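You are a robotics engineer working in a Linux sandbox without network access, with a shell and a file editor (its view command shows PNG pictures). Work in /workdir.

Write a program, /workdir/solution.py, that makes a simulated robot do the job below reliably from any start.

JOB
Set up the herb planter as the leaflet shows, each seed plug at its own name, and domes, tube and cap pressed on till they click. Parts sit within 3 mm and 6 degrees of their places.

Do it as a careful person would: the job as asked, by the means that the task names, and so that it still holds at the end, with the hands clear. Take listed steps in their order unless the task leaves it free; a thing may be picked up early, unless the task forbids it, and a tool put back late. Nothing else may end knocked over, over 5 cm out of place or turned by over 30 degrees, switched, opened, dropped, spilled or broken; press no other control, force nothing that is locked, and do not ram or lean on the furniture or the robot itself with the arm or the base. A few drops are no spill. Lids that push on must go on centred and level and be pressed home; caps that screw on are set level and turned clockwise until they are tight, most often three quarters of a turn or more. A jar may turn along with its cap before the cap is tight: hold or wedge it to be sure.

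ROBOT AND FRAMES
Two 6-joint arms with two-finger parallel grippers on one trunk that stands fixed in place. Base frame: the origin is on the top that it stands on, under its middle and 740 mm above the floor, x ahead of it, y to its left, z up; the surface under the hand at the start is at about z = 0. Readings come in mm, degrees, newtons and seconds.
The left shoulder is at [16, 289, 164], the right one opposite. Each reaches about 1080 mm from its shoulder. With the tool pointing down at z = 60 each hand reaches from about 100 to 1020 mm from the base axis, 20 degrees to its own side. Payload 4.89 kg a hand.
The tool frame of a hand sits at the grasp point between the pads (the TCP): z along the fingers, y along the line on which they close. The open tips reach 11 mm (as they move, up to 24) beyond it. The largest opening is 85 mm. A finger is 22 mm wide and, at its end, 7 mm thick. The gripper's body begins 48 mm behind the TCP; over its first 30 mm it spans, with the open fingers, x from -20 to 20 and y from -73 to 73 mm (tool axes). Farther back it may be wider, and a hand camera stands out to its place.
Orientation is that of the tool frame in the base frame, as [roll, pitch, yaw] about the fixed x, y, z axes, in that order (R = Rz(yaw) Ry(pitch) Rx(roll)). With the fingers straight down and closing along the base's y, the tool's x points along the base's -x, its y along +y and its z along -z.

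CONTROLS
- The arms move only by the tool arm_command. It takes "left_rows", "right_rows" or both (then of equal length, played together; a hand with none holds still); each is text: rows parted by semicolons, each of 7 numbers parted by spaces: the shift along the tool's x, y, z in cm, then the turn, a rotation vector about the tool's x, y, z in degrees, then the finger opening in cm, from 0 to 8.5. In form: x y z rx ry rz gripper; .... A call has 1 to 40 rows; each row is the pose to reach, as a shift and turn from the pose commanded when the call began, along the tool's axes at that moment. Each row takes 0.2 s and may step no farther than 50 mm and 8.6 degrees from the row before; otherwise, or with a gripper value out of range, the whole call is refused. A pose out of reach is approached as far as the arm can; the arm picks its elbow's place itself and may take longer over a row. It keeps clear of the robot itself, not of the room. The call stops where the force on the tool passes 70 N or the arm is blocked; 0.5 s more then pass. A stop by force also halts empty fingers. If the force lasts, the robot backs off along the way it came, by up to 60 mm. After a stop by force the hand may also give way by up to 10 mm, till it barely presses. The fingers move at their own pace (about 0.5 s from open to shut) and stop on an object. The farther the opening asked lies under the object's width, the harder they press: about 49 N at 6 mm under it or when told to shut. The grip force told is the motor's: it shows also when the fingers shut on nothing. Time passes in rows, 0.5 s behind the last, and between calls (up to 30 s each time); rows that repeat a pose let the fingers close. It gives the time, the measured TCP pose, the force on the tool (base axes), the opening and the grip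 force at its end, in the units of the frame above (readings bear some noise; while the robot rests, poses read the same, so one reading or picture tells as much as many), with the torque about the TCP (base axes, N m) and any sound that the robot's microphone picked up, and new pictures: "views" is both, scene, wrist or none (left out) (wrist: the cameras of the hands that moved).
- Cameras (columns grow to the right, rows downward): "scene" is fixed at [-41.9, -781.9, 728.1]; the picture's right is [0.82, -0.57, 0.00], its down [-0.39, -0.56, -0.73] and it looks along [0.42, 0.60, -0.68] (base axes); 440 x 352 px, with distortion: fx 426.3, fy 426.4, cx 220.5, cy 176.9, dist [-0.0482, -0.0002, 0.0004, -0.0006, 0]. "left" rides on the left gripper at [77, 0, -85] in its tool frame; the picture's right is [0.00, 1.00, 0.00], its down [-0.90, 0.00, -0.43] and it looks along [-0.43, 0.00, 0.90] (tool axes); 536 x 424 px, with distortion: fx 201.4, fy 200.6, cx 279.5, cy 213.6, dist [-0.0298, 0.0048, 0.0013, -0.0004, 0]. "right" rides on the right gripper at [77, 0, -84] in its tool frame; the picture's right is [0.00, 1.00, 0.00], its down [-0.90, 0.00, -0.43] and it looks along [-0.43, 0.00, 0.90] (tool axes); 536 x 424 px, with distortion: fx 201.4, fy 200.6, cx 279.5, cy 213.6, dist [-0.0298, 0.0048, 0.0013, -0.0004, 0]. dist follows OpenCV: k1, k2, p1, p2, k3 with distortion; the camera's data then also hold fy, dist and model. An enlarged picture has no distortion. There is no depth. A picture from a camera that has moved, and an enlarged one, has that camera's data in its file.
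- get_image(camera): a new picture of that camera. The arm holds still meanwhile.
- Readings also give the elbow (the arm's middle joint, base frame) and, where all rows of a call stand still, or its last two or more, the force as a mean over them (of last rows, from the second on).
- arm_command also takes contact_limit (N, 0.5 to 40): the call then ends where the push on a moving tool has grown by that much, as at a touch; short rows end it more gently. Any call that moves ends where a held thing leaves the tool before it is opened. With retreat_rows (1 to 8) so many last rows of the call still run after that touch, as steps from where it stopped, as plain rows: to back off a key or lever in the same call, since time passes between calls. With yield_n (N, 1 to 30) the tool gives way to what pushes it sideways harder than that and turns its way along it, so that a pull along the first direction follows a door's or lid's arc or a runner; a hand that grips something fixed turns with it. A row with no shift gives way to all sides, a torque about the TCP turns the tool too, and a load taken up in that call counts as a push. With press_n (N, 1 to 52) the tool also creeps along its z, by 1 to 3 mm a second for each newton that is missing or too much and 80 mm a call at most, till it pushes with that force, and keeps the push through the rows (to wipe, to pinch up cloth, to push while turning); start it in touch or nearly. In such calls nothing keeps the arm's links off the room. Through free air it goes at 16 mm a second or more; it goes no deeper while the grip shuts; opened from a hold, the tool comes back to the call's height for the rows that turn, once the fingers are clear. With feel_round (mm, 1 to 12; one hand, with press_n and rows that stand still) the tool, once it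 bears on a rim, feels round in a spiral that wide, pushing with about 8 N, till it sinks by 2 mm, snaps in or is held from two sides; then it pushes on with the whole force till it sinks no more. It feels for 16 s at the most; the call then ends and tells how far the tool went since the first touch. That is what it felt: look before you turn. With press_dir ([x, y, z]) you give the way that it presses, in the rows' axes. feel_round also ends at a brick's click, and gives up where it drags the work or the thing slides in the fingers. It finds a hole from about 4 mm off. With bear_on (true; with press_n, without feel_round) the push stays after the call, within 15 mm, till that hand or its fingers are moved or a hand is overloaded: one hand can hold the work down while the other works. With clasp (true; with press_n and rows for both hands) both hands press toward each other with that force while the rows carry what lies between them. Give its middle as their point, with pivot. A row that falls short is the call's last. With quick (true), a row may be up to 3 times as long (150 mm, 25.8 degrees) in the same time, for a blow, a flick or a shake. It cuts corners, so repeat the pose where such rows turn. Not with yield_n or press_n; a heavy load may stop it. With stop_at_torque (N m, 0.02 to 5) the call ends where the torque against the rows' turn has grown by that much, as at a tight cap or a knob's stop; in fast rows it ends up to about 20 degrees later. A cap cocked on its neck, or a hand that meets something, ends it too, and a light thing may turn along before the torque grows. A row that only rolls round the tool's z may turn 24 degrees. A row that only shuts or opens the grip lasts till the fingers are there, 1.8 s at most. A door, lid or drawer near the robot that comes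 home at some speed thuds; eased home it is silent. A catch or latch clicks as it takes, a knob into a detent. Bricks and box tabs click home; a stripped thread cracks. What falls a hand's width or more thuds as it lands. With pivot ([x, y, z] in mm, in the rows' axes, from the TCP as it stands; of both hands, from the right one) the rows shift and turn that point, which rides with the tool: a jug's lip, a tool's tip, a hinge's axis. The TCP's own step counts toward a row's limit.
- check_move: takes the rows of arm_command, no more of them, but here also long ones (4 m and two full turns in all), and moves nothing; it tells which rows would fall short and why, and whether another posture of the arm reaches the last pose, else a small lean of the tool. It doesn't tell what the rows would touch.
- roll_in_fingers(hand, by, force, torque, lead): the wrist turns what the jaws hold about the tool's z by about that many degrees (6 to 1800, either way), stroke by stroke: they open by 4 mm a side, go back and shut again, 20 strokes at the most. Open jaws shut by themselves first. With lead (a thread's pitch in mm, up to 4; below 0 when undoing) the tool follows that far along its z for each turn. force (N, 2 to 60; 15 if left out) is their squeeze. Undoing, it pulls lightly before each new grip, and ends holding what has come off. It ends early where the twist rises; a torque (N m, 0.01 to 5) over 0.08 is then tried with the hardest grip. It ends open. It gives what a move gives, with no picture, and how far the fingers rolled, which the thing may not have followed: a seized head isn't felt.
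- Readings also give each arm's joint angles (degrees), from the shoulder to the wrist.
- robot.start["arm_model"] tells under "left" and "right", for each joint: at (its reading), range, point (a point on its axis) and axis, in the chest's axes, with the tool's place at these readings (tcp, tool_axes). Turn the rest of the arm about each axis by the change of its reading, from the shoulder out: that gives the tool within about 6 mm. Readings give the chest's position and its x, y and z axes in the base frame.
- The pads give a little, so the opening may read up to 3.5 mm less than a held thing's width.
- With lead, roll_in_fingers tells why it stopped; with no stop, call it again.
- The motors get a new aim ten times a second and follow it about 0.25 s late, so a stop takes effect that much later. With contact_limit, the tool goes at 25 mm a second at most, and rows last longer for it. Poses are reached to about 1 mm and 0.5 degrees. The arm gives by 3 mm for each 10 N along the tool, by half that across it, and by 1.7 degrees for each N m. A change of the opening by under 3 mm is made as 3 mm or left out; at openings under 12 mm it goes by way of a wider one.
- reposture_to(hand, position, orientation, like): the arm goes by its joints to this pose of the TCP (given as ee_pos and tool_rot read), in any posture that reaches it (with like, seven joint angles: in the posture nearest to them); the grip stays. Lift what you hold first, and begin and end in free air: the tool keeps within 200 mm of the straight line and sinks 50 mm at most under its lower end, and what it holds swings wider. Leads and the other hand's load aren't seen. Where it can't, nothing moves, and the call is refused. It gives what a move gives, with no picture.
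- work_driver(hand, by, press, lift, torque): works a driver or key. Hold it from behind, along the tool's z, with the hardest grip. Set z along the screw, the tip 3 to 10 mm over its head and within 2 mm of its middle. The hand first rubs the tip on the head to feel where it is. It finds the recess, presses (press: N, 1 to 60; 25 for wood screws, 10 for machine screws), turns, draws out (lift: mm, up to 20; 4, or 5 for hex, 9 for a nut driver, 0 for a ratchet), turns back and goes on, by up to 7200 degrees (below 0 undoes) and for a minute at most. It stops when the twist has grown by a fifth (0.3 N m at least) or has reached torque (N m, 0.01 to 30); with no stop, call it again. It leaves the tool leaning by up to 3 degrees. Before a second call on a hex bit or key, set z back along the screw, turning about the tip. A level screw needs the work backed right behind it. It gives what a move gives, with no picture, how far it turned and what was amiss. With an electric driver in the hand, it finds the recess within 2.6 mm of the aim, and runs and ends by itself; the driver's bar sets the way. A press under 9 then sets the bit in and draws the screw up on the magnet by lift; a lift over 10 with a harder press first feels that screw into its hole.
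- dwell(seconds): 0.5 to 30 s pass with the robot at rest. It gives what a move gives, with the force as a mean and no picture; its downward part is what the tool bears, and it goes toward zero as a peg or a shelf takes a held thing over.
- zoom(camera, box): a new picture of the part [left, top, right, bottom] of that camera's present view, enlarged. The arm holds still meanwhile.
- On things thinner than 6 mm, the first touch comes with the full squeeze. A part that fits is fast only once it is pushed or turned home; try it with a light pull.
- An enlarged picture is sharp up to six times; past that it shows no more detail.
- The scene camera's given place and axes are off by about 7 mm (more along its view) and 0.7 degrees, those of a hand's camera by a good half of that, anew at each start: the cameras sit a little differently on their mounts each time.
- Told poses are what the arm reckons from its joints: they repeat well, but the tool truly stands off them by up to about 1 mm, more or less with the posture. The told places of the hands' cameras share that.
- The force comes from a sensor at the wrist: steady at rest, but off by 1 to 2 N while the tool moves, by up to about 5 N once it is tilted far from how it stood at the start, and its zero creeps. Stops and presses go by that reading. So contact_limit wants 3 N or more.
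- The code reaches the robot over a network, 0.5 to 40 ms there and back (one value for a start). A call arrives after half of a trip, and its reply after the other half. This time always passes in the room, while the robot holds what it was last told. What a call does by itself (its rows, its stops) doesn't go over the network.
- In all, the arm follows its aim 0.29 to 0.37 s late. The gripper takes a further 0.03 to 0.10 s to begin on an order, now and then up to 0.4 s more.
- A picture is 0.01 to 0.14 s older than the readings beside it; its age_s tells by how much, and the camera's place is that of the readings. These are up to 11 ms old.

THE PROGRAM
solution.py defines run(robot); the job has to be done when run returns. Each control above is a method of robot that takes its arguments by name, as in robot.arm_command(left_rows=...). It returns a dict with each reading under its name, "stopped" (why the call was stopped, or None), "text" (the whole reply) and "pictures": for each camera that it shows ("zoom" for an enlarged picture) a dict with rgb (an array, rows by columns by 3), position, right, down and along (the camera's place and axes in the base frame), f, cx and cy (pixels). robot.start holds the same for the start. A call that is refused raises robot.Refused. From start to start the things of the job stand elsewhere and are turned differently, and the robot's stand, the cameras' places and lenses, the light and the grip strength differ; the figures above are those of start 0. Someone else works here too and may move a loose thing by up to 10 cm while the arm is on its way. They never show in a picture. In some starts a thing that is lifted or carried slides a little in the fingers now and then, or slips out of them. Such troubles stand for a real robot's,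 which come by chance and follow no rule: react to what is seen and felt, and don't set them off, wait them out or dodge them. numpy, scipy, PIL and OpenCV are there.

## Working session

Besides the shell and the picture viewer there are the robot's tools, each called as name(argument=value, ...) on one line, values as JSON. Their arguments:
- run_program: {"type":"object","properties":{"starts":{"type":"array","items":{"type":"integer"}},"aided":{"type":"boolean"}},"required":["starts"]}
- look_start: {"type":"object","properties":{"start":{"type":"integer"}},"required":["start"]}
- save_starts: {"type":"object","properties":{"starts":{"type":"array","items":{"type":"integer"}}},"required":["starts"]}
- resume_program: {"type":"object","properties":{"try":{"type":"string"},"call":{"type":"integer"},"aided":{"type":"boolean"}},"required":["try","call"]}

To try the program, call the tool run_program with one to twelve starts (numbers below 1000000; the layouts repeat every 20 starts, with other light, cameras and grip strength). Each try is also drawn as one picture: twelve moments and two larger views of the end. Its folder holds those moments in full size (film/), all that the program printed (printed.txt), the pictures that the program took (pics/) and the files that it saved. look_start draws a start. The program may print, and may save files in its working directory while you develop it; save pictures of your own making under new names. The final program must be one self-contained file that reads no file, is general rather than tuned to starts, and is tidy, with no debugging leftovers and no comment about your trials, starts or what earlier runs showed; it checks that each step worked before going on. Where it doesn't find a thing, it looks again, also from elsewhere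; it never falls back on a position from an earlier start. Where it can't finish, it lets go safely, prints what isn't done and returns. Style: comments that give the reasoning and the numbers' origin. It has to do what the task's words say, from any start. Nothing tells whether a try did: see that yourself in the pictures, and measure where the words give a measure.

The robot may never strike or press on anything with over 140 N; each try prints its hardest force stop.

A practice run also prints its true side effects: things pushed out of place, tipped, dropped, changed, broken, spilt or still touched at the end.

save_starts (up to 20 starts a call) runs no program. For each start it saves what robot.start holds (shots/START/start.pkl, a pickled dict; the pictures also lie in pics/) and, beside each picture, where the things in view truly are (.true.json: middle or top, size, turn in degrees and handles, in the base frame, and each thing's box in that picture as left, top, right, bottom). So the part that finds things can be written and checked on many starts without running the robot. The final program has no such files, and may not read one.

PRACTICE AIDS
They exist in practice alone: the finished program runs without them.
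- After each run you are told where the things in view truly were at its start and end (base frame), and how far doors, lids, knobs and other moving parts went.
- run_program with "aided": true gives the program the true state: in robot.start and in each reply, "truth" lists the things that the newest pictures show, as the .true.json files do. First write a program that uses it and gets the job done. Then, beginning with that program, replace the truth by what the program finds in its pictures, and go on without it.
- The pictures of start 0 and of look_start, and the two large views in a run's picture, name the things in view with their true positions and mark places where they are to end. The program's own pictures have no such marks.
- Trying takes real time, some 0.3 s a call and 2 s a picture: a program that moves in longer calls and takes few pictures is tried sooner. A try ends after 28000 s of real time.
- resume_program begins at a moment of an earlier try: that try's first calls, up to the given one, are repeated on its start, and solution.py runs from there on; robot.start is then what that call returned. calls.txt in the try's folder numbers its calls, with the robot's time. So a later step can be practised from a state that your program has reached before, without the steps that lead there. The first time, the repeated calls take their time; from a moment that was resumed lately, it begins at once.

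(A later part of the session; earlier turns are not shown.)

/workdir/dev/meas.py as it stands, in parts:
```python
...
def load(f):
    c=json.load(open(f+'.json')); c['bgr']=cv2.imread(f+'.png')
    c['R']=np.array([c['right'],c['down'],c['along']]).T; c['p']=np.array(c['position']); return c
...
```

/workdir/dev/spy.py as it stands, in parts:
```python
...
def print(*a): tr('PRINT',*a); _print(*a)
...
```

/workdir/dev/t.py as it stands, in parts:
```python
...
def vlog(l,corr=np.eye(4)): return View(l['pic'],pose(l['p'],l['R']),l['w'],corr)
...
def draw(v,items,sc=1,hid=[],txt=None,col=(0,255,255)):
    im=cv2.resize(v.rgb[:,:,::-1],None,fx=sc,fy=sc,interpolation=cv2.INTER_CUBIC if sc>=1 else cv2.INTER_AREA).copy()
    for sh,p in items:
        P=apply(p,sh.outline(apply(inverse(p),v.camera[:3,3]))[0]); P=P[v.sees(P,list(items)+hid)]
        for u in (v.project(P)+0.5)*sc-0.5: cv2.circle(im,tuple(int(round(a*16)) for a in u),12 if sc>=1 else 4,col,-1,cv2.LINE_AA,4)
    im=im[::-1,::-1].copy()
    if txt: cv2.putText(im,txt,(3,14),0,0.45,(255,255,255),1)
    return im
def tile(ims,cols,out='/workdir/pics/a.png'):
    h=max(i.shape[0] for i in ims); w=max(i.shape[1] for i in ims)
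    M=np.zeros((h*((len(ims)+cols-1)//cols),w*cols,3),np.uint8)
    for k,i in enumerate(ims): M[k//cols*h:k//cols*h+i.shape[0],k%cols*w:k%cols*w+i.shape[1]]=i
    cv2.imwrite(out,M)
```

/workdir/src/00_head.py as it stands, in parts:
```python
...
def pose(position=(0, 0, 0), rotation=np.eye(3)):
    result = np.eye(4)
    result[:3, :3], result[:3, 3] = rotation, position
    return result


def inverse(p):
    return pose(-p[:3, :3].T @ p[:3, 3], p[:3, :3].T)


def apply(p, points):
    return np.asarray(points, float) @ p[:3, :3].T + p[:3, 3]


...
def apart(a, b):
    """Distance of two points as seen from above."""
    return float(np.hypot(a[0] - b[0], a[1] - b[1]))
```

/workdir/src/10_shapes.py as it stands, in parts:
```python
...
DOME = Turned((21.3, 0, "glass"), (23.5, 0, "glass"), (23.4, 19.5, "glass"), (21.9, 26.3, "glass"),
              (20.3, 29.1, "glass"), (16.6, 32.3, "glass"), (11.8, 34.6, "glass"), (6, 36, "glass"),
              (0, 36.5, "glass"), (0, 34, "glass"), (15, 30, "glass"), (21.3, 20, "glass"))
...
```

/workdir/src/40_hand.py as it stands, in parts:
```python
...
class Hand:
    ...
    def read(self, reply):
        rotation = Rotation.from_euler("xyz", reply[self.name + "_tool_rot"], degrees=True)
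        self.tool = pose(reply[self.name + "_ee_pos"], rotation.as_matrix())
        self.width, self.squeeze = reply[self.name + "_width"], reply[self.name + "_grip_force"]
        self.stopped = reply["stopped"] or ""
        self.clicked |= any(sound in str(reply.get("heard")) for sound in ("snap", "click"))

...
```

```bash
cd /workdir && ls runs | tail; cat dev/spy.py dev/mk.py dev/t.py; ls runs/014_start0; grep -n "PRINT" runs/014_start0/trace.txt
```

```text
010_start4
011_start20
011_start23
012_start20
012_start40
013_start4
014_start0
014_start18
014_start4
014_start7


# ---- development wrapper
import pickle, time, sys as _sys, traceback
np.set_printoptions(precision=1,suppress=True,linewidth=200)
LOG=[]; TR=[]; JOB=[]
def tr(*a): TR.append(' '.join(str(round(x,2)) if isinstance(x,float) else str(x) for x in a))
def who():
    f=_sys._getframe(2); n=[]
    while f and f.f_code.co_name not in('work','_run','run'):
        if f.f_code.co_name not in('g','w','send','<lambda>'): n.append(f.f_code.co_name)
        f=f.f_back
    return '/'.join(n[::-1])
class Spy:
    def __init__(s,r): s.r=r; s.start=r.start; s.Refused=r.Refused; s.n=0
    def __getattr__(s,n):
        f=getattr(s.r,n)
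        def g(**k):
            z=f(**k); s.n+=1; j=JOB[0]; h=j.hand; a=h.name; st=j.step.name if j.step else ''
            if n=='zoom':
                LOG.append(dict(tag=st+' '+who(),arm=a,pic=z['pictures']['zoom'],truth=z.get('truth'),p=h.tool[:3,3],R=h.tool[:3,:3],w=h.width,corr=h.correction,held=j.held,trough=j.table.trough,done=[x.done for x in j.steps],n=s.n)); tr(s.n,st,who(),'PIC',len(LOG)-1)
            elif n=='check_move':
                if 'short' in z['text']: tr(s.n,st,who(),z['text'][:110])
            else: tr(s.n,z['t'],st,who(),z[a+'_ee_pos'],z[a+'_tool_rot'],'F',z[a+'_ft_force'],'w',z[a+'_width'],z[a+'_grip_force'],k.get('press_n',''),'FEEL' if 'feel_round' in k else '',(z['stopped'] or '')[:75],z.get('heard',''),*[v[:70] for q,v in z.items() if 'out of reach' in q])
            return z
        return g
_fit=fit
def fit(model,spread,reach,hiders=()):
    x,m=_fit(model,spread,reach,hiders); w=who()
    if '/find/' not in w and 'calibrate/fit_pose' not in w: tr('     fit',w,x,m)
    return x,m
def hook(o,n,post):
    f=getattr(o,n)
    def w(*a,**k):
        t=time.process_time(); r=f(*a,**k); post(r,time.process_time()-t,*a); return r
    setattr(o,n,w)
NAME={v:k for k,v in list(globals().items())+list(PLUGS.items()) if isinstance(v,Shape)}
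hook(Job,'__init__',lambda r,t,j,*a:JOB.append(j))
hook(Table,'note_parts',lambda r,t,T,*a:tr('     loose',t,*['%s %.2f %s %d;'%(NAME[s.shape],s.score,middle_of(s.shape,s.pose).round(),angle(s.pose[:3,2],UP)) for s in T.loose]))
hook(Table,'find_planter',lambda r,t,T:tr('     planter',t,T.trough[:3,3],heading(T.trough[:3,0]),'leaflet',None if T.leaflet is None else T.leaflet[:3,3],'trays',[p[:2,3] for p in T.trays]))
hook(Table,'calibrate',lambda r,t,T:tr('     calib',T.hand.correction[:3,3],turn_of(T.hand.correction[:3,:3]),T.trough[:3,3],heading(T.trough[:3,0])))
hook(Job,'measure',lambda r,t,*a:tr('     part',r[:3,3],angle(r[:3,2],UP)))
hook(Job,'sight_seat',lambda r,t,*a:tr('     seat',r[:3,3]))
_print=print
def print(*a): tr('PRINT',*a); _print(*a)
_run=run
def run(robot):
    try: _run(Spy(robot))
    except Exception: print(traceback.format_exc()[-900:])
    finally:
        pickle.dump(LOG,open('log.pkl','wb')); open('trace.txt','w').write('\n'.join(TR)+'\n')
import sys,glob
# mk.py [extra files]: concatenates src (or src below 50 plus the extra files) into solution.py
fs=sorted(glob.glob('/workdir/src/*.py'))
if '--low' in sys.argv: fs=[f for f in fs if int(f.split('/')[-1][:2])<50]
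open('/workdir/solution.py','w').write(''.join(open(f).read() for f in fs+[a for a in sys.argv[1:] if a[0]!='-']).rstrip()+'\n')
import glob,pickle,json,time,sys
import numpy as np
np.set_printoptions(precision=2,suppress=True,linewidth=170)
for f in sorted(glob.glob('/workdir/src/*.py')): exec(compile(open(f).read(),f,'exec'))
MOUNT0=pose([76.5,0.4,-84],np.array([[0,1,0],[-0.9027,0,-0.4303],[-0.4303,0,0.9027]]).T)
def vfile(f,opening=85,corr=np.eye(4)):
    c=json.load(open(f+'.json')); c['rgb']=cv2.imread(f+'.png')[:,:,::-1].copy()
    cam=pose(c['position'],np.array([c['right'],c['down'],c['along']]).T)
    return View(c,cam@inverse(MOUNT0),opening,corr)
def vlog(l,corr=np.eye(4)): return View(l['pic'],pose(l['p'],l['R']),l['w'],corr)
SH={'herb trough':TROUGH,'cork float':FLOAT,'oak pot deck':DECK,'seed cup':CUP,'basil seed plug':PLUGS['green'],'chives seed plug':PLUGS['purple'],'thyme seed plug':PLUGS['yellow'],'seed dome':DOME,'water level tube':TUBE,'filler cap':CAP}
def tpose(t):
    sh=SH[t['name']]; z=t['foot_top_z'][0] if not t['tilt'] else t['centre'][2]-sh.height/2
    return pose([*t['centre'][:2],z],turn(UP*t['yaw']))
def draw(v,items,sc=1,hid=[],txt=None,col=(0,255,255)):
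    im=cv2.resize(v.rgb[:,:,::-1],None,fx=sc,fy=sc,interpolation=cv2.INTER_CUBIC if sc>=1 else cv2.INTER_AREA).copy()
    for sh,p in items:
        P=apply(p,sh.outline(apply(inverse(p),v.camera[:3,3]))[0]); P=P[v.sees(P,list(items)+hid)]
        for u in (v.project(P)+0.5)*sc-0.5: cv2.circle(im,tuple(int(round(a*16)) for a in u),12 if sc>=1 else 4,col,-1,cv2.LINE_AA,4)
    im=im[::-1,::-1].copy()
    if txt: cv2.putText(im,txt,(3,14),0,0.45,(255,255,255),1)
    return im
def tile(ims,cols,out='/workdir/pics/a.png'):
    h=max(i.shape[0] for i in ims); w=max(i.shape[1] for i in ims)
    M=np.zeros((h*((len(ims)+cols-1)//cols),w*cols,3),np.uint8)
    for k,i in enumerate(ims): M[k//cols*h:k//cols*h+i.shape[0],k%cols*w:k%cols*w+i.shape[1]]=i
    cv2.imwrite(out,M)
calls.txt
film
film.png
log.pkl
pics
printed.txt
solution.py
trace.txt
392:PRINT dome 2: it didn't click
409:PRINT dome 2: the trough isn't to be seen
490:PRINT dome 3: it isn't where it was seen
532:PRINT dome 3: it isn't to be seen
569:PRINT dome 3: it isn't where it was seen
611:PRINT dome 3: it isn't to be seen
651:PRINT dome 3: it isn't to be seen
691:PRINT dome 3: it isn't to be seen
731:PRINT dome 3: it isn't to be seen
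771:PRINT dome 3: it isn't to be seen
773:PRINT Not done: dome 3, tube, cap
```

```bash
cd /workdir && sed -n 318,495p runs/014_start0/trace.txt | cut -c1-230
```

```text
224 336.9 dome 1 pick/travel/move [383.4, -343.4, 140.1] [180.0, -0.1, 179.9] F [-0.2, 0.7, 0.1] w 65.3 0.0    
225 338.6 dome 1 pick/move [383.7, -343.3, 73.6] [180.0, -0.1, 179.9] F [0.1, 0.5, -0.2] w 65.3 0.0    
226 dome 1 pick/measure/look PIC 59
     fit pick/measure/fit_pose [1.  1.2 0.2 0.  0.  0. ] 0.41
     fit pick/measure/fit_pose [0. 0. 0. 0. 0. 0.] 0.48
     part [ 383.8 -342.8    4.2] 0.0
227 339.8 dome 1 pick/move [384.2, -342.4, 65.7] [180.0, -0.1, 179.9] F [-0.8, 0.5, 0.4] w 65.3 0.1    
228 341.8 dome 1 pick/touch [384.3, -342.3, 30.9] [180.0, -0.1, 179.9] F [-0.2, 1.1, 0.0] w 65.3 0.1    
229 342.9 dome 1 pick/grip [384.3, -342.3, 31.4] [180.0, -0.1, 179.9] F [-0.3, 0.9, 0.8] w 43.9 25.0    
231 345.1 dome 1 place/sight_seat/travel/rise/move [383.3, -342.8, 156.3] [180.0, 0.0, 179.9] F [-0.2, 0.4, -0.8] w 43.9 25.2    
232 347.3 dome 1 place/sight_seat/travel/move [281.3, -137.7, 155.7] [-180.0, 0.1, -154.4] F [0.1, 0.6, 0.0] w 47.3 38.9    
233 dome 1 place/sight_seat/look PIC 60
     fit place/sight_seat/follow_planter/fit_pose [-0.3  0.5  0.   0.   0.  -0.1] 0.59
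     fit place/sight_seat/fit_pose [0.1 0.1 0.  0.  0.  0. ] 0.55
     seat [ 236.2 -159.2   96. ]
234 dome 1 place/measure_held/look PIC 61
     fit place/measure_held [ 0.1  0.  -0.1 -0.  -0.   0. ] 0.81
     fit place/measure_held [ 0.4  0.1 -0.3  0.  -0.8  0. ] 0.83
     fit place/measure_held [ 0.5  0.1 -0.3  0.  -1.3  0. ] 0.83
235 348.9 dome 1 place/travel/move [237.2, -159.1, 155.8] [179.9, 0.0, -154.4] F [0.8, 1.1, -0.3] w 47.6 48.8    
236 350.0 dome 1 place/move [237.4, -159.1, 155.7] [179.9, 0.0, -154.4] F [0.1, 1.0, -0.4] w 47.6 48.7    
237 352.3 dome 1 place/touch [236.9, -159.0, 124.0] [179.9, 0.0, -154.4] F [0.1, 1.6, 1.6] w 47.6 48.8   stopped in row 8 (right hand): the force on the tool changed by as much as  
238 353.8 dome 1 place/press [237.1, -159.0, 123.9] [-180.0, 0.0, -154.4] F [-1.1, 0.6, 6.9] w 47.6 48.8 8   
239 355.1 dome 1 place/press [236.7, -159.9, 124.1] [-180.0, 0.0, -154.4] F [-0.1, 1.3, 3.2] w 47.6 49.2 2   
240 356.1 dome 1 place/release/grip [236.8, -159.7, 122.9] [-180.0, 0.0, -154.4] F [0.1, 0.9, -0.4] w 59.2 0.2    
241 357.6 dome 1 place/rise/move [236.6, -159.5, 177.8] [-180.0, 0.0, -154.4] F [-0.6, 1.0, -0.2] w 59.2 0.0    
242 359.1 dome 1 press_home/move [235.7, -158.9, 177.8] [-180.0, 0.0, -154.4] F [-0.4, 1.0, -0.3] w 0.0 39.3    
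243 361.2 dome 1 press_home/touch [236.3, -158.6, 157.8] [-180.0, 0.0, -154.4] F [0.1, 1.0, 1.5] w 0.0 39.2   stopped in row 7 (right hand): the force on the tool changed by as much as  
244 362.7 dome 1 press_home/press [236.5, -158.5, 157.6] [179.9, 0.1, -154.4] F [-0.7, 1.6, 11.6] w 0.0 39.5 12   
245 364.2 dome 1 press_home/press [236.8, -158.3, 157.3] [179.9, 0.1, -154.4] F [-2.3, 0.5, 18.8] w 0.0 39.1 20   
246 365.6 dome 1 press_home/press [236.3, -158.2, 156.3] [179.9, 0.1, -154.4] F [-4.1, -0.1, 29.5] w 0.0 39.0 30   snap
247 366.9 dome 1 press_home/press [236.3, -158.2, 156.6] [-180.0, 0.0, -154.4] F [-0.4, 1.2, 3.4] w 0.0 38.8 2   
248 368.2 dome 1 press_home/rise/move [235.9, -158.7, 180.7] [-180.0, 0.0, -154.4] F [0.1, 1.2, -0.6] w 0.0 39.1    
249 369.6 dome 2 pick/grip [235.9, -158.7, 180.6] [-180.0, 0.0, -154.4] F [0.3, 1.1, -0.5] w 85.3 0.0    
250 370.7 dome 2 pick/seek/overview/rise/move [235.4, -158.8, 200.2] [-180.0, 0.0, -154.4] F [-0.5, 0.8, -0.4] w 85.3 0.1    
251 373.8 dome 2 pick/seek/overview/move [418.1, -422.3, 360.7] [-179.7, -0.1, 179.9] F [0.1, 0.8, 0.0] w 85.3 0.0    
252 dome 2 pick/seek/overview/look PIC 62
     loose 1.38 CAP 0.57 [ 489. -419.   10.] 0; TUBE 0.40 [307. 223.  29.] 0; DOME 0.29 [ 392. -503.   19.] 0; DOME 0.23 [ 388. -422.   19.] 0;
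254 378.0 dome 2 pick/travel/move [392.2, -502.1, 159.0] [179.9, 0.0, 149.9] F [-0.6, 1.2, 0.1] w 65.3 0.1    
255 379.9 dome 2 pick/move [392.0, -502.2, 74.0] [179.9, 0.1, 149.9] F [-0.6, 1.0, 0.6] w 65.3 0.1    
256 dome 2 pick/measure/look PIC 63
     fit pick/measure/fit_pose [0.6 0.4 0.4 0.  0.  0. ] 0.51
     fit pick/measure/fit_pose [0. 0. 0. 0. 0. 0.] 0.57
     part [ 392.4 -502.     4.4] 0.0
257 381.1 dome 2 pick/move [391.9, -502.3, 65.7] [179.9, 0.0, 149.9] F [0.1, 1.5, 0.3] w 65.3 0.0    
258 383.1 dome 2 pick/touch [392.6, -502.6, 31.3] [179.9, 0.1, 149.9] F [-0.1, 0.8, 0.4] w 65.3 0.1    
259 384.2 dome 2 pick/grip [392.6, -502.5, 31.8] [179.9, 0.1, 149.9] F [-0.5, 0.8, 1.7] w 43.9 25.4    
261 386.4 dome 2 place/sight_seat/travel/rise/move [392.5, -501.7, 175.6] [179.9, 0.0, 149.9] F [-0.5, 0.6, -0.7] w 43.9 26.3    
262 389.5 dome 2 place/sight_seat/travel/move [342.4, -131.6, 174.2] [179.9, 0.0, -154.5] F [-0.3, 0.6, -0.1] w 43.9 25.8    
263 dome 2 place/sight_seat/look PIC 64
     fit place/sight_seat/follow_planter/fit_pose [ 0.4 -0.1  0.   0.   0.  -0.2] 0.49
     fit place/sight_seat/fit_pose [ 0.1 -0.   0.   0.   0.   0. ] 0.54
     seat [ 298.3 -153.3   96. ]
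264 dome 2 place/measure_held/look PIC 65
     fit place/measure_held [-0.3  0.4 -0.1 -0.  -0.1  0. ] 0.1
     fit place/measure_held [-2.3  0.3  4.7 -0.  -2.3 -0. ] 0.33
     fit place/measure_held [-5.  -0.3 11.3  0.  -4.2  0. ] 0.62
265 391.0 dome 2 place/travel/rise/move [342.7, -131.8, 187.6] [180.0, 0.0, -154.6] F [-0.5, 0.9, -0.7] w 43.9 25.6    
266 392.3 dome 2 place/travel/move [295.5, -154.2, 187.9] [-179.8, -4.1, -154.6] F [0.0, 1.5, 0.0] w 43.9 25.3    
267 393.3 dome 2 place/move [295.5, -154.4, 184.4] [-179.8, -4.1, -154.6] F [-0.1, 1.1, 0.1] w 43.9 25.4    
268 396.2 dome 2 place/touch [295.3, -154.7, 130.1] [-179.8, -4.1, -154.6] F [-0.2, 1.4, 0.6] w 47.6 42.8    
269 397.7 dome 2 place/press [296.2, -154.4, 128.5] [-179.8, -3.9, -154.6] F [-1.3, 1.0, 5.6] w 47.6 41.9 8   
270 398.9 dome 2 place/press [295.8, -154.9, 128.7] [-179.8, -4.0, -154.6] F [-0.8, 0.7, 3.1] w 47.6 41.9 2   
271 400.0 dome 2 place/release/grip [295.9, -154.9, 127.4] [179.7, -4.3, -154.5] F [0.1, 0.8, 0.5] w 59.2 0.1    
272 401.5 dome 2 place/rise/move [295.0, -154.5, 178.2] [179.7, -4.2, -154.5] F [0.2, 1.2, -0.5] w 59.2 0.1    
273 403.2 dome 2 press_home/move [298.7, -153.9, 177.0] [-179.7, -0.2, -154.6] F [-0.1, 0.7, -0.2] w 0.0 34.6    
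274 405.0 dome 2 press_home/touch [298.6, -153.5, 160.0] [-179.7, -0.2, -154.6] F [0.7, 0.8, 1.0] w 0.0 39.2   stopped in row 6 (right hand): the force on the tool changed by as much as  
275 406.5 dome 2 press_home/press [298.7, -153.4, 159.8] [-179.6, -0.2, -154.6] F [-1.9, -0.4, 11.1] w 0.0 39.0 12   
276 408.0 dome 2 press_home/press [298.8, -153.2, 159.6] [-179.6, -0.2, -154.6] F [-4.6, -1.5, 21.9] w 0.0 39.1 20   
277 409.4 dome 2 press_home/press [298.9, -153.0, 159.5] [-179.6, -0.1, -154.6] F [-6.4, -2.8, 29.9] w 0.0 38.5 30   
278 410.9 dome 2 press_home/press [298.9, -153.0, 159.5] [-179.6, -0.1, -154.6] F [-8.6, -4.1, 38.3] w 0.0 38.9 40   
279 413.6 dome 2 press_home/press [298.9, -152.7, 159.3] [-179.6, -0.1, -154.6] F [-11.6, -5.8, 51.6] w 0.0 38.4 51   
280 414.9 dome 2 press_home/press [298.8, -152.9, 160.0] [-179.8, 0.0, -154.5] F [-0.2, 0.7, 5.6] w 0.0 38.8 2   
281 415.9 dome 2 press_home/rise/move [298.4, -153.4, 181.1] [-179.7, -0.1, -154.5] F [-0.1, 0.9, -0.3] w 0.0 35.4    
PRINT dome 2: it didn't click
282 417.4 dome 2 pick/grip [298.4, -153.4, 181.0] [-179.7, -0.1, -154.5] F [0.0, 0.9, -0.4] w 85.3 0.1    
283 418.5 dome 2 pick/seek/overview/rise/move [298.2, -153.7, 199.4] [-179.7, -0.1, -154.5] F [0.0, 0.7, -0.4] w 85.3 0.0    
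284 420.3 dome 2 pick/seek/overview/move [359.5, -153.8, 359.0] [179.6, 0.1, -179.9] F [-0.5, 0.9, -1.1] w 85.3 0.1    
285 dome 2 pick/seek/overview/look PIC 66
     fit pick/seek/follow_planter/fit_pose [ 0.1 -0.8  0.   0.   0.   0. ] 0.34
286 421.9 dome 2 pick/seek/find_planter/overview/move [360.4, -89.9, 359.8] [179.9, 0.2, -179.8] F [-0.3, 0.6, -0.2] w 85.3 0.1    
287 dome 2 pick/seek/find_planter/overview/look PIC 67
288 437.2 dome 2 pick/seek/find_planter/overview/move [470.5, -250.4, 359.0] [179.9, 0.1, -179.8] F [-0.4, 1.3, -0.5] w 85.3 0.1    
289 dome 2 pick/seek/find_planter/overview/look PIC 68
290 453.2 dome 2 pick/seek/find_planter/overview/move [469.3, 80.2, 359.8] [180.0, 0.1, -179.8] F [-0.3, 0.4, -0.3] w 85.3 0.1    
291 dome 2 pick/seek/find_planter/overview/look PIC 69
292 468.1 dome 2 pick/seek/find_planter/overview/move [279.9, -149.9, 359.8] [179.8, 0.3, -89.9] F [0.0, 0.8, -0.3] w 85.3 0.1    
293 dome 2 pick/seek/find_planter/overview/look PIC 70
294 485.1 dome 2 pick/seek/find_planter/overview/move [280.1, 5.9, 360.0] [-179.8, 0.2, 114.3] F [0.0, 0.4, -0.5] w 85.3 0.0    
295 486.5 dome 2 pick/seek/find_planter/overview/move [279.6, 29.6, 359.5] [180.0, 0.1, 89.8] F [-0.2, 0.2, -0.6] w 85.3 0.0    
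296 dome 2 pick/seek/find_planter/overview/look PIC 71
PRINT dome 2: the trough isn't to be seen
297 502.1 dome 2 pick/seek/overview/move [360.1, 30.1, 359.7] [179.7, -0.1, -179.9] F [-0.7, 0.7, 0.0] w 85.3 0.1    
298 dome 2 pick/seek/overview/look PIC 72
     fit pick/seek/follow_planter/fit_pose [-0.1 -0.1  0.   0.   0.   0. ] 0.44
     loose 10.71 DOME 0.59 [ 294. -162.  105.] 0; CAP 0.57 [ 489. -419.   10.] 0; DOME 0.38 [ 237. -153.  112.] 39; TUBE 0.31 [307. 222.  30.] 0;
299 515.6 dome 2 pick/travel/move [294.8, -162.7, 190.0] [-179.9, -0.1, -179.9] F [-0.5, 1.4, -0.3] w 85.3 0.0    
300 dome 2 pick/measure/look PIC 73
     fit pick/measure/fit_pose [ 0.5  8.1 12.1  0.   0.   0. ] 0.53
     fit pick/measure/fit_pose [ 0.1 -0.   0.   0.   0.   0. ] 0.54
     part [ 294.9 -154.2   98.7] 0.0
302 518.6 dome 2 pick/travel/move [295.2, -154.2, 168.5] [180.0, 0.1, -149.8] F [-0.6, 0.5, 0.2] w 65.3 0.1    
303 519.7 dome 2 pick/move [295.2, -154.3, 168.5] [180.0, 0.1, -149.9] F [-0.2, 0.8, 0.1] w 65.3 0.0    
304 dome 2 pick/measure/look PIC 74
     fit pick/measure/fit_pose [ 0.   0.1 -0.1  0.   0.   0. ] 0.54
     fit pick/measure/fit_pose [0.1 0.1 0.  0.  0.  0. ] 0.6
     part [ 295.  -154.    98.6] 0.0
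305 520.9 dome 2 pick/move [295.2, -154.0, 160.0] [180.0, 0.0, -149.9] F [-0.5, 0.5, 0.1] w 65.3 0.2    
306 523.0 dome 2 pick/touch [295.3, -154.4, 125.2] [180.0, 0.0, -149.9] F [-0.2, 0.6, 0.5] w 65.3 0.0    
307 524.7 dome 2 pick/grip [295.3, -154.2, 125.6] [180.0, 0.0, -149.9] F [-0.1, 0.7, 0.9] w 47.6 47.4    
309 526.4 dome 2 place/sight_seat/travel/rise/move [295.1, -154.3, 175.0] [180.0, 0.0, -149.9] F [-0.6, 0.5, -0.4] w 47.6 47.4    
310 527.6 dome 2 place/sight_seat/travel/move [343.6, -132.1, 175.6] [-180.0, 0.0, -154.4] F [-1.3, 0.4, -0.2] w 47.6 47.5    
311 dome 2 place/sight_seat/look PIC 75
     fit place/sight_seat/follow_planter/fit_pose [0.3 0.3 0.  0.  0.  0. ] 0.38
     fit place/sight_seat/fit_pose [0.4 0.7 0.  0.  0.  0. ] 0.56
     seat [ 298.7 -152.4   96. ]
312 dome 2 place/measure_held/look PIC 76
     fit place/measure_held [-0.2  0.5 -0.  -0.  -0.1  0. ] 0.59
     fit place/measure_held [-0.3  0.3  1.1 -0.  -2.7  0. ] 0.68
     fit place/measure_held [-0.   0.3  1.2 -0.  -4.6 -0. ] 0.7
313 529.1 dome 2 place/travel/rise/move [343.3, -132.2, 177.4] [-180.0, 0.0, -154.4] F [-0.7, 0.7, -0.6] w 47.6 47.3    
314 530.4 dome 2 place/travel/move [299.0, -152.5, 177.3] [-179.9, -2.8, -154.8] F [0.1, 0.5, 0.0] w 47.6 47.4    
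315 531.5 dome 2 place/move [299.1, -152.6, 174.3] [-179.9, -2.8, -154.7] F [-0.5, 0.8, 0.1] w 47.6 47.5    
316 534.6 dome 2 place/touch [299.5, -152.4, 124.2] [180.0, -2.8, -154.8] F [-0.1, 1.0, 1.0] w 47.6 48.0   stopped in row 12 (right hand): the force on the tool changed by as much as 
317 536.1 dome 2 place/press [299.8, -152.3, 123.7] [-180.0, -2.9, -154.8] F [-1.3, 0.1, 8.2] w 47.6 47.0 8   
318 537.4 dome 2 place/press [299.7, -152.3, 124.1] [-180.0, -2.8, -154.7] F [-0.5, 0.6, 2.8] w 47.6 47.9 2   
319 538.4 dome 2 place/release/grip [299.5, -152.1, 123.0] [-180.0, -2.8, -154.7] F [-0.2, 0.9, 0.3] w 58.5 0.0    
320 539.9 dome 2 place/rise/move [298.5, -152.6, 177.3] [-180.0, -2.8, -154.7] F [0.0, 1.2, -0.3] w 58.5 0.1    
321 541.0 dome 2 press_home/move [298.0, -152.8, 177.0] [180.0, 0.1, -154.7] F [-0.5, 0.6, -0.5] w 0.0 39.4    
322 542.9 dome 2 press_home/touch [298.5, -152.0, 157.8] [180.0, 0.1, -154.7] F [0.1, 1.0, 1.7] w 0.0 38.8   stopped in row 6 (right hand): the force on the tool changed by as much as  
323 544.4 dome 2 press_home/press [298.7, -151.8, 157.5] [180.0, 0.0, -154.7] F [-2.5, -0.4, 11.6] w 0.0 39.3 12   
324 545.9 dome 2 press_home/press [298.8, -152.2, 156.4] [180.0, 0.0, -154.7] F [-4.5, -1.9, 19.7] w 0.0 39.2 20   snap
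325 547.1 dome 2 press_home/press [298.6, -152.3, 156.6] [180.0, 0.1, -154.7] F [-0.4, 0.1, 0.8] w 0.0 38.9 2   
326 548.4 dome 2 press_home/rise/move [298.6, -152.4, 181.4] [180.0, 0.1, -154.7] F [-0.5, 0.8, -0.4] w 0.0 39.4    
327 549.9 dome 3 pick/grip [298.6, -152.3, 181.3] [180.0, 0.1, -154.7] F [-0.4, 0.7, -0.7] w 85.3 0.0    
328 551.0 dome 3 pick/seek/overview/rise/move [298.6, -152.1, 199.6] [180.0, 0.1, -154.7] F [-0.2, 0.6, -0.6] w 85.3 0.1    
329 552.8 dome 3 pick/seek/overview/move [359.5, -153.1, 360.1] [179.7, -0.1, -179.9] F [-0.6, 0.3, -0.3] w 85.3 0.0    
330 dome 3 pick/seek/overview/look PIC 77
     fit pick/seek/follow_planter/fit_pose [-0.1 -0.2  0.   0.   0.  -0. ] 0.5
     loose 1.71 CAP 0.63 [ 489. -420.    9.] 0; DOME 0.38 [ 237. -153.  112.] 39; TUBE 0.31 [307. 222.  30.] 0;
331 556.1 dome 3 pick/seek/overview/move [359.3, -89.9, 359.9] [-180.0, -0.1, -179.9] F [-0.3, 0.5, -0.2] w 85.3 0.1    
332 dome 3 pick/seek/overview/look PIC 78
     fit pick/seek/follow_planter/fit_pose [ 0.4 -0.   0.   0.   0.  -0.2] 0.46
     loose 2.08 CAP 0.55 [ 490. -422.    8.] 0; DOME 0.38 [ 237. -153.  112.] 39; TUBE 0.31 [307. 222.  30.] 0;
333 561.4 dome 3 pick/seek/overview/move [359.9, -409.4, 360.5] [179.9, 0.0, -179.9] F [-0.1, 1.1, -0.1] w 85.3 0.0    
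334 dome 3 pick/seek/overview/look PIC 79
     loose 1.58 CAP 0.58 [ 490. -418.    8.] 0; DOME 0.38 [ 237. -153.  112.] 39; TUBE 0.31 [307. 222.  30.] 0;
335 565.3 dome 3 pick/seek/use_hand_for/use/park/move [400.2, -620.6, 339.5] [-180.0, -0.1, -179.9] F [-0.5, 0.5, -0.4] w 85.3 0.0    
336 568.6 dome 3 pick/seek/overview/move [359.8, 219.6, 359.7] [-180.0, 0.1, 180.0] F [0.2, -0.3, -0.4] w 85.3 0.0    
337 dome 3 pick/seek/overview/look PIC 80
     loose 2.34 CAP 0.58 [ 490. -418.    8.] 0; DOME 0.38 [ 237. -153.  112.] 39; TUBE 0.16 [653. 561.  14.] 87;
338 574.2 dome 3 pick/seek/use_hand_for/use/park/move [399.6, 620.7, 340.1] [-180.0, 0.2, 180.0] F [-0.6, -0.4, -0.3] w 85.3 0.0    
339 577.3 dome 3 pick/seek/overview/move [470.1, -249.7, 360.1] [180.0, 0.1, -179.9] F [-0.4, 0.8, -0.4] w 85.3 0.1    
340 dome 3 pick/seek/overview/look PIC 81
     loose 7.64 CAP 0.54 [ 487. -418.   12.] 0; DOME 0.38 [ 237. -153.  112.] 39; TUBE 0.16 [653. 561.  14.] 87;
341 588.1 dome 3 pick/seek/use_hand_for/use/park/move [399.6, -620.2, 340.6] [179.9, 0.1, -179.9] F [-0.2, 1.2, 0.1] w 85.3 0.1    
342 592.1 dome 3 pick/seek/overview/move [470.0, 79.2, 359.4] [-180.0, 0.1, 180.0] F [0.2, 0.2, -0.5] w 85.3 0.2    
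343 dome 3 pick/seek/overview/look PIC 82
     loose 8.36 CAP 0.54 [ 487. -418.   12.] 0; TUBE 0.51 [307. 222.  29.] 0; DOME 0.38 [ 237. -153.  112.] 39;
344 603.6 dome 3 pick/seek/overview/move [281.0, -150.6, 359.7] [179.8, 0.2, -90.2] F [0.2, -0.5, -0.3] w 85.3 0.1    
345 dome 3 pick/seek/overview/look PIC 83
     fit pick/seek/follow_planter/fit_pose [ 0.1 -0.4  0.   0.   0.   0.3] 0.56
     loose 8.69 CAP 0.54 [ 487. -418.   12.] 0; TUBE 0.51 [307. 222.  29.] 0; DOME 0.38 [ 237. -153.  112.] 39;
346 617.1 dome 3 pick/seek/overview/move [279.2, 6.1, 360.0] [179.8, 0.2, 114.8] F [0.3, -0.4, -0.6] w 85.3 0.1    
347 618.5 dome 3 pick/seek/overview/move [279.1, 30.4, 359.2] [179.8, 0.3, 90.2] F [-0.1, -0.6, 0.1] w 85.3 0.1    
348 dome 3 pick/seek/overview/look PIC 84
     fit pick/seek/follow_planter/fit_pose [-0.6  0.6  0.   0.   0.  -0.2] 0.57
     loose 8.7 CAP 0.54 [ 487. -418.   12.] 0; TUBE 0.50 [307. 221.  31.] 0; DOME 0.39 [ 238. -153.  112.] 36;
349 630.6 dome 3 pick/travel/move [237.3, -152.3, 189.5] [179.9, -0.2, -179.9] F [-0.1, -0.3, -0.2] w 85.3 0.1    
350 dome 3 pick/measure/look PIC 85
     fit pick/measure/fit_pose [ 0.2 -1.  -1.  -1.6  0.4  0.2] 0.47
     fit pick/measure/fit_pose [ 0.1 -0.1  0.   0.   0.   0. ] 0.37
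PRINT dome 3: it isn't where it was seen
351 632.4 dome 3 pick/seek/use_hand_for/use/park/rise/move [237.3, -152.2, 279.8] [-180.0, -0.2, 180.0] F [0.2, -0.2, -0.7] w 85.3 0.1    
352 637.9 dome 3 pick/seek/use_hand_for/use/park/move [400.6, 620.2, 342.0] [-180.0, -0.1, 180.0] F [-0.2, -0.5, 0.2] w 85.3 0.0    
353 641.6 dome 3 pick/seek/overview/move [360.0, -152.2, 359.6] [180.0, 0.1, -179.9] F [0.2, 1.1, -0.8] w 85.3 0.1    
354 dome 3 pick/seek/overview/look PIC 86
     fit pick/seek/follow_planter/fit_pose [ 0.4 -0.2  0.   0.   0.   0.2] 0.51
```

```bash
cd /workdir && n=$(grep -n "PRINT" runs/014_start4/trace.txt | head -1 | cut -d: -f1); sed -n $((n-34)),$((n+16))p runs/014_start4/trace.txt | cut -c1-200; echo; grep -n "deck" runs/014_start18/trace.txt | head -30 | cut -c1-220
```

```text
231 dome 1 pick/measure/look PIC 60
     fit pick/measure/fit_pose [0.5 0.1 0.4 0.  0.  0. ] 0.8
     fit pick/measure/fit_pose [ 0. -0.  0.  0.  0.  0.] 0.85
     part [ 355.5 -532.6    4.4] 0.0
232 351.2 dome 1 pick/move [355.6, -531.8, 65.3] [-179.9, 0.1, 150.0] F [-0.1, -0.1, -0.2] w 65.2 0.0    
233 353.2 dome 1 pick/touch [355.7, -532.7, 31.2] [-179.9, 0.1, 150.0] F [-0.2, 0.1, 0.3] w 65.2 0.1    
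234 354.8 dome 1 pick/grip [355.7, -532.7, 31.6] [180.0, 0.1, 150.0] F [-0.3, 0.6, 0.2] w 44.4 17.9    
236 356.7 dome 1 place/sight_seat/travel/rise/move [355.4, -532.3, 155.9] [180.0, 0.1, 150.0] F [-0.1, -0.2, -0.3] w 44.4 17.3    
237 360.5 dome 1 place/sight_seat/travel/move [368.0, -9.3, 156.0] [-179.9, 0.0, -139.5] F [-0.2, -0.1, -0.2] w 44.4 18.3    
238 dome 1 place/sight_seat/look PIC 61
     fit place/sight_seat/follow_planter/fit_pose [-0.1  0.1  0.   0.   0.  -1.1] 0.44
     fit place/sight_seat/fit_pose [-0.8 -1.6  0.   0.   0.   0. ] 0.71
     seat [333.5 -43.9  96. ]
239 dome 1 place/measure_held/look PIC 62
     fit place/measure_held [-0.1  0.1 -0.  -0.  -0.   0. ] 0.13
     fit place/measure_held [-3.7 -0.1  8.4 -0.  -2.8 -0. ] 0.63
     fit place/measure_held [-4.3 -0.1 10.  -0.  -3.3 -0. ] 0.72
240 361.8 dome 1 place/travel/rise/move [369.1, -10.1, 167.9] [-179.9, 0.0, -139.6] F [-0.1, -0.4, -0.3] w 44.4 18.5    
241 363.0 dome 1 place/travel/move [331.1, -45.8, 167.2] [179.6, -3.2, -139.6] F [-0.5, 0.0, 0.1] w 44.4 18.3    
242 364.0 dome 1 place/move [331.2, -45.7, 167.1] [179.6, -3.2, -139.6] F [-0.7, 0.5, 0.6] w 44.4 17.9    
243 366.5 dome 1 place/touch [331.4, -45.2, 129.2] [-179.9, -2.9, -139.6] F [-0.3, 0.0, 1.1] w 47.6 40.1   stopped in row 8 (right hand): the force on the tool changed by as much as  
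244 367.9 dome 1 place/press [331.1, -45.8, 127.9] [180.0, -2.7, -139.6] F [-1.7, -1.2, 8.1] w 47.6 40.4 8   
245 369.1 dome 1 place/press [331.2, -45.8, 128.0] [-179.9, -2.9, -139.6] F [-0.2, -0.3, 0.6] w 47.6 40.2 2   
246 370.1 dome 1 place/release/grip [331.2, -45.8, 128.0] [-179.9, -3.0, -139.6] F [-0.1, 0.1, -0.1] w 58.4 0.1    
247 371.3 dome 1 place/rise/move [331.0, -46.0, 177.0] [-179.9, -2.9, -139.6] F [-0.5, 0.1, 0.1] w 58.4 0.0    
248 372.3 dome 1 press_home/move [333.9, -43.6, 177.0] [-179.8, -0.2, -139.6] F [-0.3, -1.0, 0.2] w 0.0 33.1    
249 374.2 dome 1 press_home/touch [333.7, -43.5, 160.0] [-179.8, -0.2, -139.6] F [-0.1, 0.0, 1.1] w 0.0 30.6   stopped in row 6 (right hand): the force on the tool changed by as much as  
250 375.6 dome 1 press_home/press [333.7, -43.4, 159.8] [-179.9, 0.0, -139.6] F [-0.9, 1.2, 10.6] w 0.0 31.2 12   
251 377.0 dome 1 press_home/press [333.2, -43.1, 159.6] [-179.9, 0.1, -139.6] F [-3.7, -0.6, 20.4] w 0.0 30.8 20   
252 378.4 dome 1 press_home/press [333.4, -42.9, 159.4] [-179.9, 0.2, -139.7] F [-5.5, -2.1, 30.1] w 0.0 30.9 30   
253 379.8 dome 1 press_home/press [333.4, -42.7, 159.2] [-179.9, 0.3, -139.7] F [-7.0, -3.6, 38.0] w 0.0 30.7 40   
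254 382.4 dome 1 press_home/press [333.4, -42.5, 158.7] [180.0, 0.2, -139.8] F [-9.3, -5.1, 50.6] w 0.0 31.1 51   
255 383.6 dome 1 press_home/press [333.4, -43.0, 159.6] [-180.0, -0.2, -139.7] F [-0.5, 0.8, 5.4] w 0.0 31.4 2   
256 384.6 dome 1 press_home/rise/move [333.2, -43.8, 180.4] [-180.0, -0.4, -139.7] F [0.1, 0.1, -0.3] w 0.0 32.8    
PRINT dome 1: it didn't click
257 385.8 dome 1 pick/grip [333.2, -43.8, 180.3] [-180.0, -0.4, -139.7] F [0.2, 0.0, -0.5] w 85.2 0.2    
258 386.8 dome 1 pick/seek/overview/rise/move [333.5, -43.9, 199.8] [-180.0, -0.4, -139.7] F [0.0, 0.0, -0.4] w 85.2 0.2    
259 388.6 dome 1 pick/seek/overview/move [363.1, -43.9, 360.5] [179.7, 0.3, 179.9] F [-0.3, -0.3, 0.3] w 85.2 0.1    
260 dome 1 pick/seek/overview/look PIC 63
     fit pick/seek/follow_planter/fit_pose [ 0.1 -0.5  0.   0.   0.   0.9] 0.45
     loose 8.38 DOME 0.69 [331. -45. 112.] 0; CAP 0.68 [ 456. -453.   12.] 0; DOME 0.61 [ 356. -452.   17.] 0; DOME 0.44 [ 329. -351.   19.] 0; TUBE 0.38 [248. 228.  30.] 0;
261 399.1 dome 1 pick/travel/move [331.0, -45.1, 189.9] [180.0, 0.0, 179.9] F [-0.3, 0.1, 0.1] w 85.2 0.0    
262 dome 1 pick/measure/look PIC 64
     fit pick/measure/fit_pose [-0.4  0.   5.9  0.   0.   0. ] 0.57
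     fit pick/measure/fit_pose [0. 0. 0. 0. 0. 0.] 0.48
     part [330.4 -44.6  99.4] 0.0
264 402.1 dome 1 pick/travel/move [330.5, -44.8, 168.4] [180.0, -0.1, -134.9] F [-0.1, 0.2, 0.0] w 65.2 0.1    
265 403.1 dome 1 pick/move [330.4, -44.8, 168.4] [-180.0, -0.1, -135.0] F [-0.1, 0.0, 0.0] w 65.2 0.0    
266 dome 1 pick/measure/look PIC 65
     fit pick/measure/fit_pose [-0. -0.  0.  0.  0.  0.] 0.54
     fit pick/measure/fit_pose [0. 0. 0. 0. 0. 0.] 0.44

88:60 110.2 deck pick/seek/use_hand_for/use/park/rise/move [437.4, -149.6, 280.2] [179.9, 0.1, 150.9] F [0.2, 0.1, -0.4] w 85.1 0.0    
89:61 115.7 deck pick/seek/use_hand_for/use/park/move [398.0, 620.2, 338.3] [-179.7, -0.1, -180.0] F [-0.2, -0.5, -0.1] w 85.1 0.1    
90:62 117.8 deck pick/seek/overview/move [480.4, -462.1, 359.7] [-179.9, 0.0, 180.0] F [-0.1, -0.3, -0.2] w 85.1 0.1    
91:63 deck pick/seek/overview/look PIC 22
93:64 125.4 deck pick/seek/overview/move [359.8, -90.2, 359.1] [180.0, 0.0, 180.0] F [0.5, -0.6, 0.2] w 85.1 0.0    
94:65 deck pick/seek/overview/look PIC 23
97:66 136.2 deck pick/use_hand_for/use/park/move [400.2, -620.0, 339.6] [180.0, 0.0, 180.0] F [0.3, 0.0, 0.1] w 85.1 0.1    
98:67 139.7 deck pick/travel/move [510.0, 212.1, 189.0] [179.9, 0.2, -179.9] F [0.1, 0.3, 0.4] w 85.1 0.0    
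99:68 deck pick/measure/look PIC 24
103:70 141.4 deck pick/travel/move [522.7, 213.8, 144.3] [176.7, -5.4, -168.6] F [-0.3, 0.4, -0.1] w 74.4 0.0    
104:71 143.1 deck pick/move [522.7, 214.0, 72.0] [176.7, -5.4, -168.6] F [0.3, 0.1, 0.2] w 74.4 0.1    
105:72 deck pick/measure/look PIC 25
109:73 144.4 deck pick/move [522.6, 213.9, 64.6] [176.4, -5.8, -168.6] F [0.3, 0.1, 0.0] w 74.4 0.2    
110:74 146.5 deck pick/touch [522.9, 213.7, 33.0] [176.0, -5.5, -168.6] F [-0.3, 0.3, 0.3] w 74.4 0.0    
111:75 147.8 deck pick/grip [522.9, 213.7, 33.2] [176.0, -5.4, -168.6] F [-0.3, 0.3, 2.0] w 56.0 47.9    
112:76 deck place/choose_approach/first_in_reach/reaches left hand would fall short: row 4, 5 (row 4: joint 6 at its end (1 is at the shoulder); short by 21.0 mm and 5
113:PRINT deck: the left hand can't reach it
114:77 149.9 deck rise/move [522.3, 213.6, 163.4] [176.0, -5.4, -168.6] F [0.1, -0.2, -1.6] w 56.0 48.0    
115:78 deck place/choose_approach/first_in_reach/reaches left hand would fall short: row 4, 5 (row 4: joint 6 at its end (1 is at the shoulder); short by 19.0 mm and 5
116:PRINT deck: the left hand can't reach it
117:79 deck place/choose_approach/first_in_reach/reaches left hand would fall short: row 4, 5 (row 4: joint 6 at its end (1 is at the shoulder); short by 19.0 mm and 5
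118:PRINT deck: the left hand can't reach it
119:80 deck place/choose_approach/first_in_reach/reaches left hand would fall short: row 4, 5 (row 4: joint 6 at its end (1 is at the shoulder); short by 19.0 mm and 5
120:PRINT deck: the left hand can't reach it
121:81 deck place/choose_approach/first_in_reach/reaches left hand would fall short: row 4, 5 (row 4: joint 6 at its end (1 is at the shoulder); short by 19.0 mm and 5
122:PRINT deck: the left hand can't reach it
123:82 deck place/choose_approach/first_in_reach/reaches left hand would fall short: row 4, 5 (row 4: joint 6 at its end (1 is at the shoulder); short by 19.0 mm and 5
124:PRINT deck: the left hand can't reach it
125:83 deck place/choose_approach/first_in_reach/reaches left hand would fall short: row 4, 5 (row 4: joint 6 at its end (1 is at the shoulder); short by 19.0 mm and 5
126:PRINT deck: the left hand can't reach it
```

```bash
cd /workdir && cat > dev/e1.py <<'E'
exec(open('/workdir/dev/t.py').read())
ims=[]
for run,ks in (('014_start0',(61,65,76)),('014_start4',(62,))):
    L=pickle.load(open(f'/workdir/runs/{run}/log.pkl','rb'))
    for k in ks:
        l=L[k]; v=vlog(l,l['corr']); tool=pose(l['p'],l['R'])
        print(run,k,l['tag'],'held mid',apply(l['held'],DOME.middle))
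        for t in l['truth'] if isinstance(l['truth'],list) else l['truth'].get('things',l['truth']):
            if isinstance(t,dict) and t['name']=='seed dome' and apart(t['centre'],l['p'])<30: print('   ',apply(inverse(tool),t['centre']),{a:b for a,b in t.items() if a not in('box','name')})
        ims.append(draw(v,[(DOME,tool@l['held'])],1,txt=f'{run} {k}'))
tile(ims,2)
E
python dev/e1.py
```

```text
014_start0 61 dome 1 place/measure_held/look held mid [0.46 0.   8.92]
    [ 0.85 -1.04  8.7 ] {'centre': [281.0, -139.0, 147.0], 'size': [48.0, 48.0, 36.0], 'yaw': -61.0, 'tilt': 0, 'foot_top_z': [129.0, 166.0]}
014_start0 65 dome 2 place/measure_held/look held mid [0.4  0.01 9.19]
    [-0.37 -0.64  9.2 ] {'centre': [343.0, -132.0, 165.0], 'size': [48.0, 48.0, 36.0], 'yaw': -31.0, 'tilt': 0, 'foot_top_z': [146.0, 183.0]}
014_start0 76 dome 2 place/measure_held/look held mid [ 0.17 -0.    8.71]
    [ 1.83 -0.12  8.6 ] {'centre': [342.0, -133.0, 167.0], 'size': [48.0, 48.0, 36.0], 'yaw': -36.0, 'tilt': 7, 'foot_top_z': [145.0, 190.0]}
014_start4 62 dome 1 place/measure_held/look held mid [0.23 0.   8.91]
    [ 0.45 -0.52  9.  ] {'centre': [368.0, -10.0, 147.0], 'size': [48.0, 48.0, 36.0], 'yaw': -20.0, 'tilt': 0, 'foot_top_z': [129.0, 165.0]}
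```

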